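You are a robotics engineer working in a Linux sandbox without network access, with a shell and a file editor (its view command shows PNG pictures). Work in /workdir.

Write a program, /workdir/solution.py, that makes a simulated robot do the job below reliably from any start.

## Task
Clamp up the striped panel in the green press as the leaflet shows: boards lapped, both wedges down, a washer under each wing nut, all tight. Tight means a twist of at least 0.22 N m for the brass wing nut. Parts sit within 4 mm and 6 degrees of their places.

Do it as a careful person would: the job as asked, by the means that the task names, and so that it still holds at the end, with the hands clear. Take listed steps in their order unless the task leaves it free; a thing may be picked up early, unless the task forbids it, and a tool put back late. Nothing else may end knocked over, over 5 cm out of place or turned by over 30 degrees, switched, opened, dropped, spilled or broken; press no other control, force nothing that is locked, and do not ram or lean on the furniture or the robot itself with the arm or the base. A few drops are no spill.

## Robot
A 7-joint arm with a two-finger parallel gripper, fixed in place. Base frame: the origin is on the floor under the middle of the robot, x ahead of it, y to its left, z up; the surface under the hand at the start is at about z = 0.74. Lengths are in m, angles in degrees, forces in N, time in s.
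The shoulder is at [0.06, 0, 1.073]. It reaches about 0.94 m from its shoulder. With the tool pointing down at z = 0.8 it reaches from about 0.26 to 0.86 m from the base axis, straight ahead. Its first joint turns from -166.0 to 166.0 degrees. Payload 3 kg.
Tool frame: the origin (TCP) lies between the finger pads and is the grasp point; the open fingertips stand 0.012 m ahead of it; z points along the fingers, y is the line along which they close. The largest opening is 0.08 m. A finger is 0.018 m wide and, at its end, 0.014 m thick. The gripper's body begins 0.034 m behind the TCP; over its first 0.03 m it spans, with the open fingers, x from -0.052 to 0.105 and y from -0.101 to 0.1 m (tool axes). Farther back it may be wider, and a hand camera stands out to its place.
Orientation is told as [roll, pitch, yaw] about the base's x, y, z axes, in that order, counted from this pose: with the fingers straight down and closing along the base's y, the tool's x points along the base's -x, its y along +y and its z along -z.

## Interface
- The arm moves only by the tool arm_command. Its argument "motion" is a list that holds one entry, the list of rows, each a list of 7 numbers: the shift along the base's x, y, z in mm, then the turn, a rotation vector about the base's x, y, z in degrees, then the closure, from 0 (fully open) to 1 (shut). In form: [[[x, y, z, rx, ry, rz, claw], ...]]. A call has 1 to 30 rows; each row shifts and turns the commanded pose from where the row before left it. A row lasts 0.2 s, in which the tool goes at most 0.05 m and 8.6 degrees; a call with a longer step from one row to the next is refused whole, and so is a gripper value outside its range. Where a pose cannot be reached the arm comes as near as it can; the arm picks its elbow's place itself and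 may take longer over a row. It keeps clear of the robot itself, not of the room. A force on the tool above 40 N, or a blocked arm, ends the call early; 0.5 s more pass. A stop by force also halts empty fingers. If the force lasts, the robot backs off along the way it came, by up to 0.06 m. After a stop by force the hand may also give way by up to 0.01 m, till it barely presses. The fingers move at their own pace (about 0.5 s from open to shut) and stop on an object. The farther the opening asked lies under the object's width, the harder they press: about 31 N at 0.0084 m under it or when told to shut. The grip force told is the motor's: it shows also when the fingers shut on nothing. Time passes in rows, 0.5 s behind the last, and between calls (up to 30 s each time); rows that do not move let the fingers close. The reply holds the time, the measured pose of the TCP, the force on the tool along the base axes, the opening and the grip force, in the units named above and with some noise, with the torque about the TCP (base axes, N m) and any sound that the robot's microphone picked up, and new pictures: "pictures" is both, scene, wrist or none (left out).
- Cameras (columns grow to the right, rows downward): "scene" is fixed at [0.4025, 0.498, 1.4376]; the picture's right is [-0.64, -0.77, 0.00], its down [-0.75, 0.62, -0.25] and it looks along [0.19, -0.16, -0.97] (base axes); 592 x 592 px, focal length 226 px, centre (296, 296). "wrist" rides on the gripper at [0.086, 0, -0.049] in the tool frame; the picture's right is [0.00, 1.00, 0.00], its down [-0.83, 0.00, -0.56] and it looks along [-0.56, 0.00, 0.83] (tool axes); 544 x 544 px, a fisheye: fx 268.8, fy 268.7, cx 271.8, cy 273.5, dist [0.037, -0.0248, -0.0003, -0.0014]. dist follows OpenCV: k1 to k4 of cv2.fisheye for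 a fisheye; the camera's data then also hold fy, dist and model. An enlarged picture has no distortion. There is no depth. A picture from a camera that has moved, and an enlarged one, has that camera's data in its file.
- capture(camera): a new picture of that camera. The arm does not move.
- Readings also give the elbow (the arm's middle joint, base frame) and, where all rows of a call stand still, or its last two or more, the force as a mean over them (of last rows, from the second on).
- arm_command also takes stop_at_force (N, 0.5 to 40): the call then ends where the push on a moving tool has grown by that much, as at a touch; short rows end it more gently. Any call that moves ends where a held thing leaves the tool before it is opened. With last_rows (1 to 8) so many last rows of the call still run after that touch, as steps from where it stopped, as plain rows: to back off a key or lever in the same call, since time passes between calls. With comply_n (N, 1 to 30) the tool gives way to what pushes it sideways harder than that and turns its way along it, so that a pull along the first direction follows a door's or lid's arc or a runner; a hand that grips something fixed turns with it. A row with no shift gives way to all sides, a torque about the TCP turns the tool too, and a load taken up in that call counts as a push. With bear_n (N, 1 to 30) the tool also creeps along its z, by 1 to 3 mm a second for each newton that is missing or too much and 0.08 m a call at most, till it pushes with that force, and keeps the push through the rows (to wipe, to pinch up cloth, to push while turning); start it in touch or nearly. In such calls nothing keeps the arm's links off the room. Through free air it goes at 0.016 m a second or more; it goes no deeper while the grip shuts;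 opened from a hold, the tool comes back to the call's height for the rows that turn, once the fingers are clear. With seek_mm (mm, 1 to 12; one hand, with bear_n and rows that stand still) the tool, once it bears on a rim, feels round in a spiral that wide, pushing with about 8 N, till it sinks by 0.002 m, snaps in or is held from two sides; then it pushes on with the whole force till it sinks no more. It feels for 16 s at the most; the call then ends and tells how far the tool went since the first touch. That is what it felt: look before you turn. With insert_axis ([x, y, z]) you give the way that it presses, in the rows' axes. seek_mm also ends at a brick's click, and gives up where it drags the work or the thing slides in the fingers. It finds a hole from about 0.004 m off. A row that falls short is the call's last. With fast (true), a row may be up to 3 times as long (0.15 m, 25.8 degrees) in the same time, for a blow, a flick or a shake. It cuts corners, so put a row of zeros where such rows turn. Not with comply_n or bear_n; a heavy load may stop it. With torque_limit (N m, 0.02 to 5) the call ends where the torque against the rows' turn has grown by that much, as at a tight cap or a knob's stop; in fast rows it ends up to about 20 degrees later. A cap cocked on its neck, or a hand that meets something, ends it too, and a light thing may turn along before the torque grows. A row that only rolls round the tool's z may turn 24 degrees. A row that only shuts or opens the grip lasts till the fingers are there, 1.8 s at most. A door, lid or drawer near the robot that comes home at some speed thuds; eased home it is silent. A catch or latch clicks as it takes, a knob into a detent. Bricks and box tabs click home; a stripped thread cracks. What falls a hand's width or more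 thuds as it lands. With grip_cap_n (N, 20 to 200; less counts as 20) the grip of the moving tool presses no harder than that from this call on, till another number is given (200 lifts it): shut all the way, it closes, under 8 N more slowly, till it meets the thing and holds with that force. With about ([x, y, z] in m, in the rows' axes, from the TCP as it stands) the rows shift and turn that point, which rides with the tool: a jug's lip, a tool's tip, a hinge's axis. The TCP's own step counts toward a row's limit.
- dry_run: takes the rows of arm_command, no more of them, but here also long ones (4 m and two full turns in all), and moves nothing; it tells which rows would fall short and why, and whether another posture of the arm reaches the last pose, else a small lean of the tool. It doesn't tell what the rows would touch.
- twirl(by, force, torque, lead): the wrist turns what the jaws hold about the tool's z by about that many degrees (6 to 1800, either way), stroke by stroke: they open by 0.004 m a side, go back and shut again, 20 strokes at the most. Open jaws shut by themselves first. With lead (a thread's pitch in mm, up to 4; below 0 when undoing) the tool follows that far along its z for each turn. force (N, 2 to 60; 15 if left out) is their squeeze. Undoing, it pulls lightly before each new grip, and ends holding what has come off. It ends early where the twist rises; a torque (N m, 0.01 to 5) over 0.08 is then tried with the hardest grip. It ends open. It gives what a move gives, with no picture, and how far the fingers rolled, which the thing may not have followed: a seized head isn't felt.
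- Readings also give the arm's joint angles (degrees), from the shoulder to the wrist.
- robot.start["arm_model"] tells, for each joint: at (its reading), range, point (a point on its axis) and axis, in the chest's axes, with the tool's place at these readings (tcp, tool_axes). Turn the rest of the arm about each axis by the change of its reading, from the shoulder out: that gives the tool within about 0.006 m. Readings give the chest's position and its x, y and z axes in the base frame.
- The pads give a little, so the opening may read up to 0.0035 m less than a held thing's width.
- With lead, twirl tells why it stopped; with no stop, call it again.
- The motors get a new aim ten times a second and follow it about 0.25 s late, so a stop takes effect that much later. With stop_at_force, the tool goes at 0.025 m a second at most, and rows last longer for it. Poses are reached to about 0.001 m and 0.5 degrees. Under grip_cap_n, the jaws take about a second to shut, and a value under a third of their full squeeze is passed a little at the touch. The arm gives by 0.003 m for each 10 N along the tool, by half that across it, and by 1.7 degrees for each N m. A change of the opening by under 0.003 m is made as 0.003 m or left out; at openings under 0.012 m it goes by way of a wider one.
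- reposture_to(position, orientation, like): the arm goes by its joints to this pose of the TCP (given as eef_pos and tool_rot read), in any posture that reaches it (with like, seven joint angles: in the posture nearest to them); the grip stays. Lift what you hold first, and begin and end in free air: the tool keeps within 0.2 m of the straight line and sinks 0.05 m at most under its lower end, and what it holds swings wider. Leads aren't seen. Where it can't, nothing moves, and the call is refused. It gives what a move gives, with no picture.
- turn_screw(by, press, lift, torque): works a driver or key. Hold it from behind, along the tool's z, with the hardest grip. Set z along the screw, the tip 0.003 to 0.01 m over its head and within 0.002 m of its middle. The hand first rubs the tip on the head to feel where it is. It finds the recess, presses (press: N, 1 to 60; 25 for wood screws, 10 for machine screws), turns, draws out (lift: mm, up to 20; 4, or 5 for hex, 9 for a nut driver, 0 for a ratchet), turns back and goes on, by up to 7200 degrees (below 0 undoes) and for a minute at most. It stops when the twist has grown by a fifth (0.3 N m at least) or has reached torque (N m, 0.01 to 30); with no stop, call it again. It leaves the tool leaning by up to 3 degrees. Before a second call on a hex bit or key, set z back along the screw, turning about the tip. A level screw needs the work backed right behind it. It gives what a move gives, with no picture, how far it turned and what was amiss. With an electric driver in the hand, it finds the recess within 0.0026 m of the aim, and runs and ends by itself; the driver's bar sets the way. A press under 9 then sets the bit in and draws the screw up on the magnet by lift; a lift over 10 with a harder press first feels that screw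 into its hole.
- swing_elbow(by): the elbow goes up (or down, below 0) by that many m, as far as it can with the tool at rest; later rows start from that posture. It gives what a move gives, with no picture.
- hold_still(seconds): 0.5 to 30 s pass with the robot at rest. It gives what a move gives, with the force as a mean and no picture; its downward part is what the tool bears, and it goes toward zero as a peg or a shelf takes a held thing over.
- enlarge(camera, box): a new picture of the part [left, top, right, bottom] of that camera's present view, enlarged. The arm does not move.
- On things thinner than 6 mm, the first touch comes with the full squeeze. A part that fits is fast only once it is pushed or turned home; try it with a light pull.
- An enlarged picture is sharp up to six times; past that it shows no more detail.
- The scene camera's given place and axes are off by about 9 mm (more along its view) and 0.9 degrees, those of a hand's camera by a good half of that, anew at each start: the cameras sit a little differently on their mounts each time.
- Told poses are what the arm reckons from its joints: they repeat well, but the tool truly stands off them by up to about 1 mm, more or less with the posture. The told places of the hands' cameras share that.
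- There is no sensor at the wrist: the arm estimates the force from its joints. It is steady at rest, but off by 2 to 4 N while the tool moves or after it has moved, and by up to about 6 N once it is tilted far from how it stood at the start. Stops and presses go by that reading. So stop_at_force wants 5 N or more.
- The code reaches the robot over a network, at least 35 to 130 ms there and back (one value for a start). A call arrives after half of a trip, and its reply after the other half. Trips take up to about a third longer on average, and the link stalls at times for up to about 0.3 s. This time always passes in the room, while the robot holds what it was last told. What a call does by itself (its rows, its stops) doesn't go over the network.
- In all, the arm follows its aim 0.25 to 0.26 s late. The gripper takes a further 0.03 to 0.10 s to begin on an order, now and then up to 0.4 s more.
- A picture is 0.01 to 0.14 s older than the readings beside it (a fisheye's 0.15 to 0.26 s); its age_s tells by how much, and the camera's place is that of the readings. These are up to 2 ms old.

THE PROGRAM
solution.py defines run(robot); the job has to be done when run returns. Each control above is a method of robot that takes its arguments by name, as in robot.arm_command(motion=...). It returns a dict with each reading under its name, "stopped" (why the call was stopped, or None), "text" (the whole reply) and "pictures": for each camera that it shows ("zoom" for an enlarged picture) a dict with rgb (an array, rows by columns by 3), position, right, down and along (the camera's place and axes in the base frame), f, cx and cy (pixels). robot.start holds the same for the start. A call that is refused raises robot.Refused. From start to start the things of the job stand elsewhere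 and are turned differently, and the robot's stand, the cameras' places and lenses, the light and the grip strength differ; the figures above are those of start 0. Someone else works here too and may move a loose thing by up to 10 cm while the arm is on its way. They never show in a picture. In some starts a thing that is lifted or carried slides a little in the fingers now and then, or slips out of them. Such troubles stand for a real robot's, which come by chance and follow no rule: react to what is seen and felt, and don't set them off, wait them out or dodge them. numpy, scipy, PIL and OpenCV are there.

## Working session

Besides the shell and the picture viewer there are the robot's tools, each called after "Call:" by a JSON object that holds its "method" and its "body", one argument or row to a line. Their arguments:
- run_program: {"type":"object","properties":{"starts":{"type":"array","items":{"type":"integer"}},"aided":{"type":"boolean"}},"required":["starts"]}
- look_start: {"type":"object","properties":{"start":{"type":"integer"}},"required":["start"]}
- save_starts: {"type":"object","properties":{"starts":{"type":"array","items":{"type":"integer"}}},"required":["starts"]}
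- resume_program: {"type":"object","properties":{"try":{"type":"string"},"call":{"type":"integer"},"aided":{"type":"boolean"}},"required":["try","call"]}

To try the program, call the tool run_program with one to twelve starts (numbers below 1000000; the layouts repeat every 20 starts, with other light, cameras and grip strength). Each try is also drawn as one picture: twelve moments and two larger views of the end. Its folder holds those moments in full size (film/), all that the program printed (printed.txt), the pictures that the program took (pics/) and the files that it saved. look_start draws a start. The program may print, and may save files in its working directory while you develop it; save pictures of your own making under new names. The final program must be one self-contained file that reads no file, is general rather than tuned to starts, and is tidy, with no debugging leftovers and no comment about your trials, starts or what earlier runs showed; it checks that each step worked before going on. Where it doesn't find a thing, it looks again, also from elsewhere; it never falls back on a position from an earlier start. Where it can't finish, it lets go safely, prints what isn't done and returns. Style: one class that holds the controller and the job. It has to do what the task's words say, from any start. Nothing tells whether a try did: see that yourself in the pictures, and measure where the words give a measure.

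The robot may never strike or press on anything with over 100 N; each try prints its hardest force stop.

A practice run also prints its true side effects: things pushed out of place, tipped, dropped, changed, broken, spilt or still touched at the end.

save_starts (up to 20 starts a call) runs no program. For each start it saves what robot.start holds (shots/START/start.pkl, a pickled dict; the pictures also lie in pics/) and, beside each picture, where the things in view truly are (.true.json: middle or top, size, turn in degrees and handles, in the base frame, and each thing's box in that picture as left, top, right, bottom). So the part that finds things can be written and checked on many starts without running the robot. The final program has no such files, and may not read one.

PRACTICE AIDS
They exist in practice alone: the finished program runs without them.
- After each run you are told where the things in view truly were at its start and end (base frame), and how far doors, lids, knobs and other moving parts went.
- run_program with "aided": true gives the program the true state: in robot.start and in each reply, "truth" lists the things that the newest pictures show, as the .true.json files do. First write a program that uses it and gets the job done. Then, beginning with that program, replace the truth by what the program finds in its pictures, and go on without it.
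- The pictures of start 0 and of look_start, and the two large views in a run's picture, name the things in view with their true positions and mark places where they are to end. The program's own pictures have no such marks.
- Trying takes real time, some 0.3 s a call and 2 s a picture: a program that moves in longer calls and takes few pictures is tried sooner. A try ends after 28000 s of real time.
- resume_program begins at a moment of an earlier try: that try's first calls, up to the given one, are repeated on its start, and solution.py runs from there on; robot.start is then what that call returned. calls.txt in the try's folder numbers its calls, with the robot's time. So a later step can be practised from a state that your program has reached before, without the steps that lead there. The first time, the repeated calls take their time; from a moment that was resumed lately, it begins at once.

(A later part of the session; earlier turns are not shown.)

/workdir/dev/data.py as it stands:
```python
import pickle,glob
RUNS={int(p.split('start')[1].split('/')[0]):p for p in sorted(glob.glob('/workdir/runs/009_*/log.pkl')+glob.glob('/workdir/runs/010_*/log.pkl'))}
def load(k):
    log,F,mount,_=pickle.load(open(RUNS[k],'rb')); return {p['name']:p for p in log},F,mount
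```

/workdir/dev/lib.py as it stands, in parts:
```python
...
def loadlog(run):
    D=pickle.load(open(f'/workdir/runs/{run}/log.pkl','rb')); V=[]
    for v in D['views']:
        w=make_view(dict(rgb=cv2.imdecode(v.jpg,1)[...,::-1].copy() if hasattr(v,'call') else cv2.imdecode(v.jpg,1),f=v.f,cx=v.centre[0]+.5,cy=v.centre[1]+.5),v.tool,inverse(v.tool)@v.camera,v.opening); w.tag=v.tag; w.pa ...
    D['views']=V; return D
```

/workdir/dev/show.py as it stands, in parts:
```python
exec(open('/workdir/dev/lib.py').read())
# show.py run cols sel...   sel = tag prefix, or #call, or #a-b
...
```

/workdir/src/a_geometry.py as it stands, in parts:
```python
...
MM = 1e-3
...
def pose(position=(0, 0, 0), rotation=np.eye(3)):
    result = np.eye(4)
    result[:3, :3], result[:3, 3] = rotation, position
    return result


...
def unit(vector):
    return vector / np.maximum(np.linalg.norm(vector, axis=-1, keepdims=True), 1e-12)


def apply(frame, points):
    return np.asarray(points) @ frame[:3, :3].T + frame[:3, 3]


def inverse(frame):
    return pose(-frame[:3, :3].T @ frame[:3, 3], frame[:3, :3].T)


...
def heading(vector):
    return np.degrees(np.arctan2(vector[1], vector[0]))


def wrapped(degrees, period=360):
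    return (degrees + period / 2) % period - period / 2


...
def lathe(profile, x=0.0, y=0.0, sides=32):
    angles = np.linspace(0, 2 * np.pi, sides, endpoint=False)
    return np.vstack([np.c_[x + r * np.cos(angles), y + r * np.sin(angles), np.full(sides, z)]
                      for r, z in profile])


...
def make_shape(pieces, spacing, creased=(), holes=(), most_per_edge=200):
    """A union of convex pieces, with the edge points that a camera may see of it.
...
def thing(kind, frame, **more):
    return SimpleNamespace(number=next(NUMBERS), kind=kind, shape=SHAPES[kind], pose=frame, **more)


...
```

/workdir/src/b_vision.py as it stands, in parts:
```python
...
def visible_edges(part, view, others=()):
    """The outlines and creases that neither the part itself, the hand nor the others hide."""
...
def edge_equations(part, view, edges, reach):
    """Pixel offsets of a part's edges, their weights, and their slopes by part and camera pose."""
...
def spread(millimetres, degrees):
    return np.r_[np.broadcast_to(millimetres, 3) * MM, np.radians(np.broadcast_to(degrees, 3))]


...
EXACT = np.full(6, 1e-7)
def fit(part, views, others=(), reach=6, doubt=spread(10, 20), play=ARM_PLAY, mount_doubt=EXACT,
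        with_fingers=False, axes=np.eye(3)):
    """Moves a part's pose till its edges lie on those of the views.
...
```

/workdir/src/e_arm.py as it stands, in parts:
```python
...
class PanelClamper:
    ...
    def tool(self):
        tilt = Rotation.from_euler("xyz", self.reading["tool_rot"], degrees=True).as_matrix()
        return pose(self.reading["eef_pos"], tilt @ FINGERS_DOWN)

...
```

View /tmp/a.png

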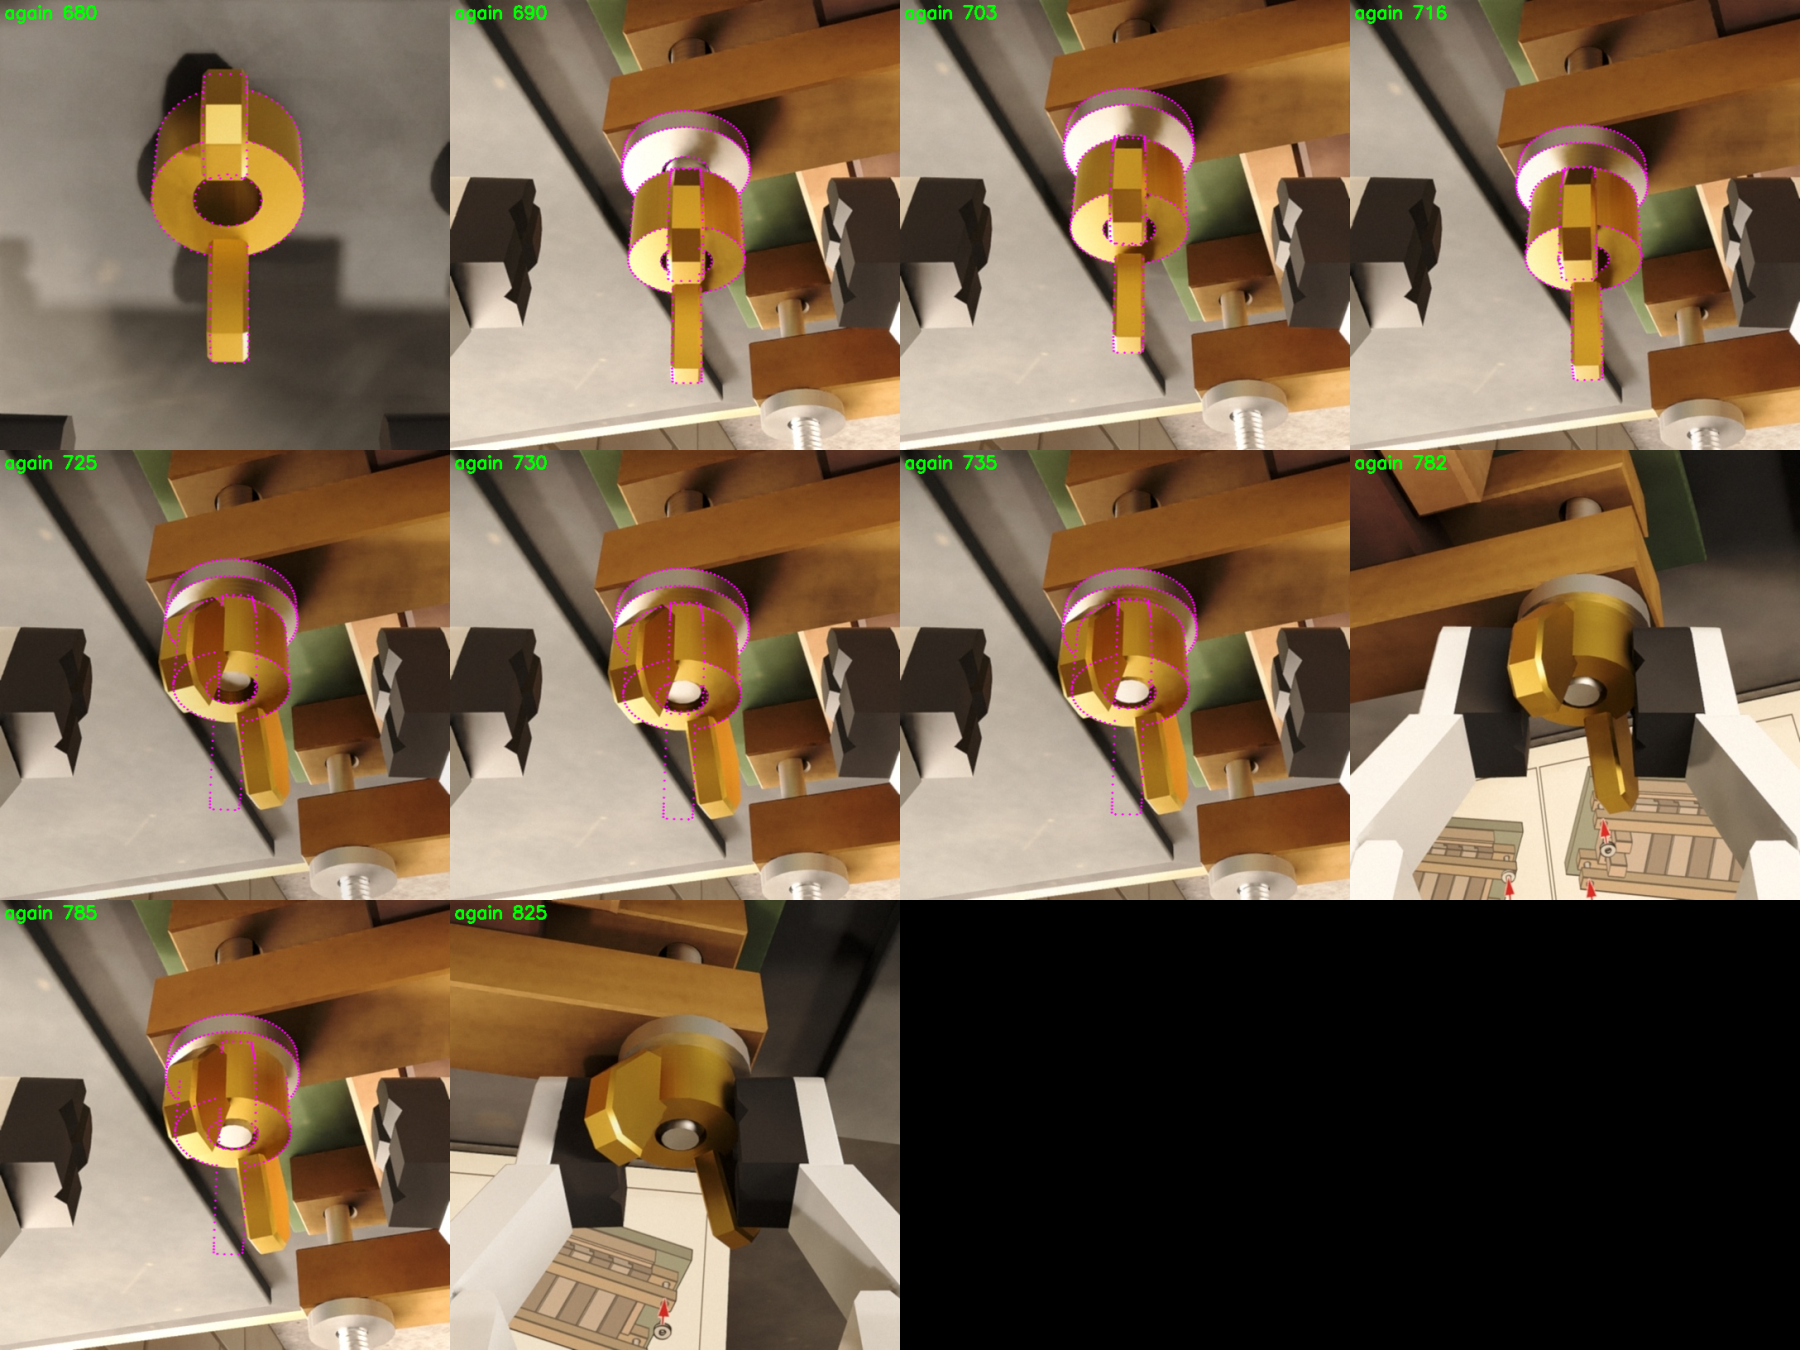

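```bash
cd /workdir
cat > /tmp/t20.py <<'E'
exec(open('/workdir/dev/lib.py').read())
import collections
S=collections.defaultdict(list)
order=[]
for run in ('015_start0','016_start0','017_start0','019_start0','020_start0','022_start0'):
    D=loadlog(run)
    for v in D['views']:
        if v.tag not in('hand','placed'): continue
        own=[p for p in v.parts if p.kind!='press']
        others=order+own
        pr=thing('press',D['press'])
        if v.tag=='placed': order.append(own[0])
        fit(pr,[v],others,reach=2,doubt=spread((1,1,1),0.05),play=EXACT)
        q=v.tool[:3,3]; d=D['press'][:3,:3].T@(apply(pr.pose@inverse(D['press']),q)-q)*1e3
        print(run,v.call,v.tag,own[0].kind,'yaw %4.0f'%wrapped(heading(-v.tool[:3,0])-heading(D['press'][:3,0])),d,'%.2f'%pr.support)
        e=visible_edges(pr,v,others)
        off,w,bp,bc=edge_equations(pr,v,e,4)
        out=unit(e[:,6:9]+e[:,9:12]); gain=(bp[:,:3]*out).sum(1)*MM; scale=np.linalg.norm(bp[:,:3],axis=1)*MM
        for ee,o,ww,g,sc in zip(e,off,w,gain,scale):
            if ww<0.5: continue
            p=ee[:3]*1e3; ax=np.abs(ee[3:6]).argmax()
            if np.hypot(abs(p[0])-132,abs(p[1])-56)<5: key='stud '+('side' if ax==2 and p[2]<59 else 'tip' if p[2]>59 else 'foot')
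            else:
                r=[('%.1f'%(abs(p[i]) if i==1 or abs(p[1])>60 else p[i])) if i!=ax else '*' for i in range(3)]; key=' '.join(r)
                if np.abs(ee[3:6]).max()<.99: continue
            S[key].append(o/sc*np.sign(g))
for k,x in sorted(S.items(),key=lambda kv:-len(kv[1]))[:32]: print('%-20s n=%4d med %.2f  iqr %.2f'%(k,len(x),np.median(x),np.subtract(*np.percentile(x,[75,25]))))
E
python3 /tmp/t20.py
```

```text
015_start0 175 hand caul yaw -180 [0.77 0.01 1.89] 0.67
015_start0 186 placed caul yaw  180 [ 0.18 -0.07  0.63] 0.82
015_start0 195 hand caul yaw  180 [ 0.2  -0.25 -0.26] 0.87
015_start0 206 placed caul yaw -180 [ 0.58 -0.01 -0.15] 0.80
016_start0 215 hand first board yaw  -90 [ 0.02 -0.61 -0.3 ] 0.60
016_start0 226 placed first board yaw  -90 [ 0.28 -0.35  0.31] 0.65
016_start0 236 hand lapped board yaw   90 [ 0.26  0.01 -0.09] 0.83
016_start0 247 placed lapped board yaw   90 [ 0.08 -0.02 -0.07] 0.82
016_start0 256 hand lapped board yaw   90 [0.39 0.07 0.17] 0.82
016_start0 267 placed lapped board yaw   90 [0.27 0.02 0.09] 0.81
016_start0 276 hand lapped board yaw   90 [0.14 0.15 0.22] 0.76
016_start0 287 placed lapped board yaw   90 [ 0.26  0.15 -0.02] 0.74
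016_start0 296 hand lapped board yaw   90 [-0.18 -0.08  0.71] 0.73
016_start0 307 placed lapped board yaw   90 [0.16 0.23 0.16] 0.73
017_start0 323 hand last board yaw   90 [ 0.03 -0.24 -0.1 ] 0.74
017_start0 334 placed last board yaw   91 [ 0.12 -0.25  0.13] 0.73
017_start0 343 hand wedge yaw   90 [-0.22 -0.31 -0.27] 0.57
017_start0 345 hand wedge yaw   90 [ 0.11 -0.25  0.29] 0.70
019_start0 404 hand wedge yaw   90 [ 0.14  0.55 -0.16] 0.73
019_start0 427 placed wedge yaw   90 [0.15 0.65 0.11] 0.78
020_start0 467 hand caul yaw  180 [0.3  0.77 0.51] 0.79
020_start0 478 placed caul yaw  180 [0.12 0.65 0.28] 0.76
022_start0 487 hand caul yaw  180 [ 0.57  0.45 -0.27] 0.81
022_start0 498 placed caul yaw -180 [ 0.54  0.47 -0.37] 0.75
022_start0 507 hand washer yaw   90 [-0.1   0.67  0.32] 0.65
022_start0 518 placed washer yaw   90 [-0.08  1.01  0.05] 0.74
022_start0 527 hand washer yaw   90 [ 0.18  0.86 -0.18] 0.56
022_start0 538 placed washer yaw   90 [0.22 1.03 0.27] 0.62
022_start0 547 hand washer yaw   90 [-0.27  0.28 -0.11] 0.69
022_start0 558 placed washer yaw   90 [-0.2   0.16 -0.11] 0.71
022_start0 567 hand washer yaw   90 [-0.09  0.32 -0.39] 0.56
022_start0 578 placed washer yaw   90 [-0.13  0.66 -0.71] 0.69
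* 95.0 20.0          n=1565 med -0.05  iqr 0.29
155.0 * 0.0          n=1355 med 0.00  iqr 0.20
* 93.2 0.0           n=1098 med 0.02  iqr 0.13
stud side            n= 956 med 0.03  iqr 0.35
* 81.0 20.7          n= 836 med 0.05  iqr 0.34
* 92.4 21.5          n= 655 med -0.01  iqr 0.26
* 93.2 20.7          n= 643 med -0.03  iqr 0.15
-155.0 * 0.0         n= 446 med -0.01  iqr 0.16
* 95.0 0.0           n= 423 med -0.01  iqr 0.24
stud tip             n= 367 med -0.14  iqr 0.24
* 81.0 0.0           n= 340 med -0.18  iqr 0.25
120.2 * 25.0         n= 312 med 0.17  iqr 0.23
120.2 * 0.0          n= 280 med -0.01  iqr 0.24
120.2 42.2 *         n= 177 med -0.12  iqr 0.36
100.2 93.2 *         n= 173 med -0.06  iqr 0.16
102.0 33.5 *         n= 170 med -0.02  iqr 0.49
109.5 * 25.0         n= 161 med 0.03  iqr 0.76
102.0 10.5 *         n= 157 med 0.07  iqr 0.36
100.2 81.0 *         n= 151 med -0.37  iqr 0.39
102.0 * 0.0          n= 145 med 0.03  iqr 0.46
-114.6 * 25.8        n= 136 med 0.04  iqr 0.11
-115.4 * 25.0        n= 126 med 0.07  iqr 0.14
-115.4 40.2 *        n= 120 med -0.23  iqr 0.41
109.5 * 0.0          n= 120 med 0.09  iqr 0.36
102.0 42.2 *         n= 111 med -0.06  iqr 0.40
100.2 * 20.7         n= 106 med -0.07  iqr 0.18
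102.0 * 25.0         n=  96 med 0.18  iqr 0.27
119.4 * 25.8         n=  96 med 0.13  iqr 0.12
-101.2 * 25.0        n=  96 med -0.65  iqr 0.28
155.0 95.0 *         n=  95 med -0.12  iqr 0.22
-115.4 * 0.0         n=  88 med -0.03  iqr 0.13
99.4 * 21.5          n=  64 med -0.04  iqr 0.56
```

```bash
cd /workdir
cat > /tmp/t21.py <<'E'
exec(open('/workdir/dev/lib.py').read())
for run in ('014_start0','014_start6','015_start0'):
    D=loadlog(run); print(run,'press z %.2f'%(D['press'][2,3]*1e3), [(n['kind'][:4],round(n['pose'][2,3]*1e3,1)) for n in D['notes'] if n['support']>.5])
    for R,r,h in ((12,4.35,2),(12.05,4.35,2),(12.1,4.35,2),(12.1,4.3,2),(12.1,4.4,2.1)):
        sh=make_shape([lathe([(R, -h), (R, h)], sides=48)], 1.2, creased=(0,), holes=[(0, 0, h * side, r, side) for side in (1, -1)])
        out=[]
        for n in D['notes']:
            if n['kind']=='washer' and n['support']>.5:
                p=thing('washer',n['pose'].copy()); p.shape=sh; fit(p,[v for v in D['views'] if v.tag==n['tag']],reach=1.5); out.append((p.pose[2,3]*1e3,p.support))
        print(R,r,h,np.array(out).T.round(2).tolist())
E
python3 /tmp/t21.py
```

```text
014_start0 press z 759.36 [('caul', np.float64(755.4)), ('caul', np.float64(755.4)), ('caul', np.float64(755.2)), ('caul', np.float64(755.9)), ('wash', np.float64(758.7)), ('wash', np.float64(758.9)), ('wash', np.float64(758.8)), ('nut', np.float64(753.2)), ('lapp', np.float64(751.9)), ('last', np.float64(753.4)), ('last', np.float64(753.8)), ('firs', np.float64(754.6)), ('last', np.float64(754.9)), ('last', np.float64(753.6)), ('wedg', np.float64(773.6)), ('wedg', np.float64(774.3))]
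12 4.35 2 [[758.74, 758.86, 758.76], [0.93, 0.92, 0.93]]
12.05 4.35 2 [[758.14, 758.29, 758.18], [0.93, 0.92, 0.93]]
12.1 4.35 2 [[757.53, 757.72, 757.59], [0.92, 0.92, 0.93]]
12.1 4.3 2 [[757.57, 757.74, 757.61], [0.91, 0.91, 0.92]]
12.1 4.4 2.1 [[757.28, 757.48, 757.36], [0.93, 0.92, 0.93]]
014_start6 press z 759.19 [('caul', np.float64(755.9)), ('caul', np.float64(755.6)), ('caul', np.float64(755.9)), ('caul', np.float64(757.5)), ('wash', np.float64(758.7)), ('wash', np.float64(758.7)), ('wash', np.float64(758.5)), ('wash', np.float64(758.5)), ('nut', np.float64(753.4)), ('nut', np.float64(753.3)), ('nut', np.float64(750.6)), ('nut', np.float64(753.5)), ('firs', np.float64(754.4)), ('firs', np.float64(754.6)), ('lapp', np.float64(754.9)), ('last', np.float64(754.8)), ('last', np.float64(754.1)), ('last', np.float64(738.9)), ('wedg', np.float64(774.4)), ('wedg', np.float64(763.4))]
12 4.35 2 [[758.69, 758.7, 758.5, 758.5], [0.91, 0.92, 0.92, 0.93]]
12.05 4.35 2 [[758.11, 758.1, 757.93, 757.92], [0.91, 0.91, 0.92, 0.92]]
12.1 4.35 2 [[757.53, 757.53, 757.36, 757.34], [0.91, 0.91, 0.91, 0.92]]
12.1 4.3 2 [[757.54, 757.54, 757.38, 757.35], [0.89, 0.89, 0.9, 0.9]]
12.1 4.4 2.1 [[757.29, 757.29, 757.12, 757.09], [0.91, 0.91, 0.92, 0.93]]
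015_start0 press z 759.32 [('caul', np.float64(755.6)), ('caul', np.float64(755.5)), ('caul', np.float64(755.7)), ('caul', np.float64(755.5)), ('firs', np.float64(754.6)), ('lapp', np.float64(754.2)), ('last', np.float64(754.8)), ('lapp', np.float64(754.8)), ('lapp', np.float64(754.0)), ('lapp', np.float64(754.7)), ('wedg', np.float64(773.8)), ('wedg', np.float64(774.4)), ('wash', np.float64(758.6)), ('wash', np.float64(758.8)), ('wash', np.float64(758.7)), ('wash', np.float64(758.6)), ('nut', np.float64(753.1))]
12 4.35 2 [[758.57, 758.84, 758.71, 758.64], [0.93, 0.93, 0.91, 0.92]]
12.05 4.35 2 [[757.99, 758.28, 758.15, 758.1], [0.93, 0.93, 0.91, 0.92]]
12.1 4.35 2 [[757.41, 757.71, 757.57, 757.54], [0.93, 0.93, 0.91, 0.92]]
12.1 4.3 2 [[757.43, 757.71, 757.58, 757.55], [0.92, 0.92, 0.91, 0.91]]
12.1 4.4 2.1 [[757.17, 757.46, 757.34, 757.31], [0.94, 0.94, 0.92, 0.92]]
```

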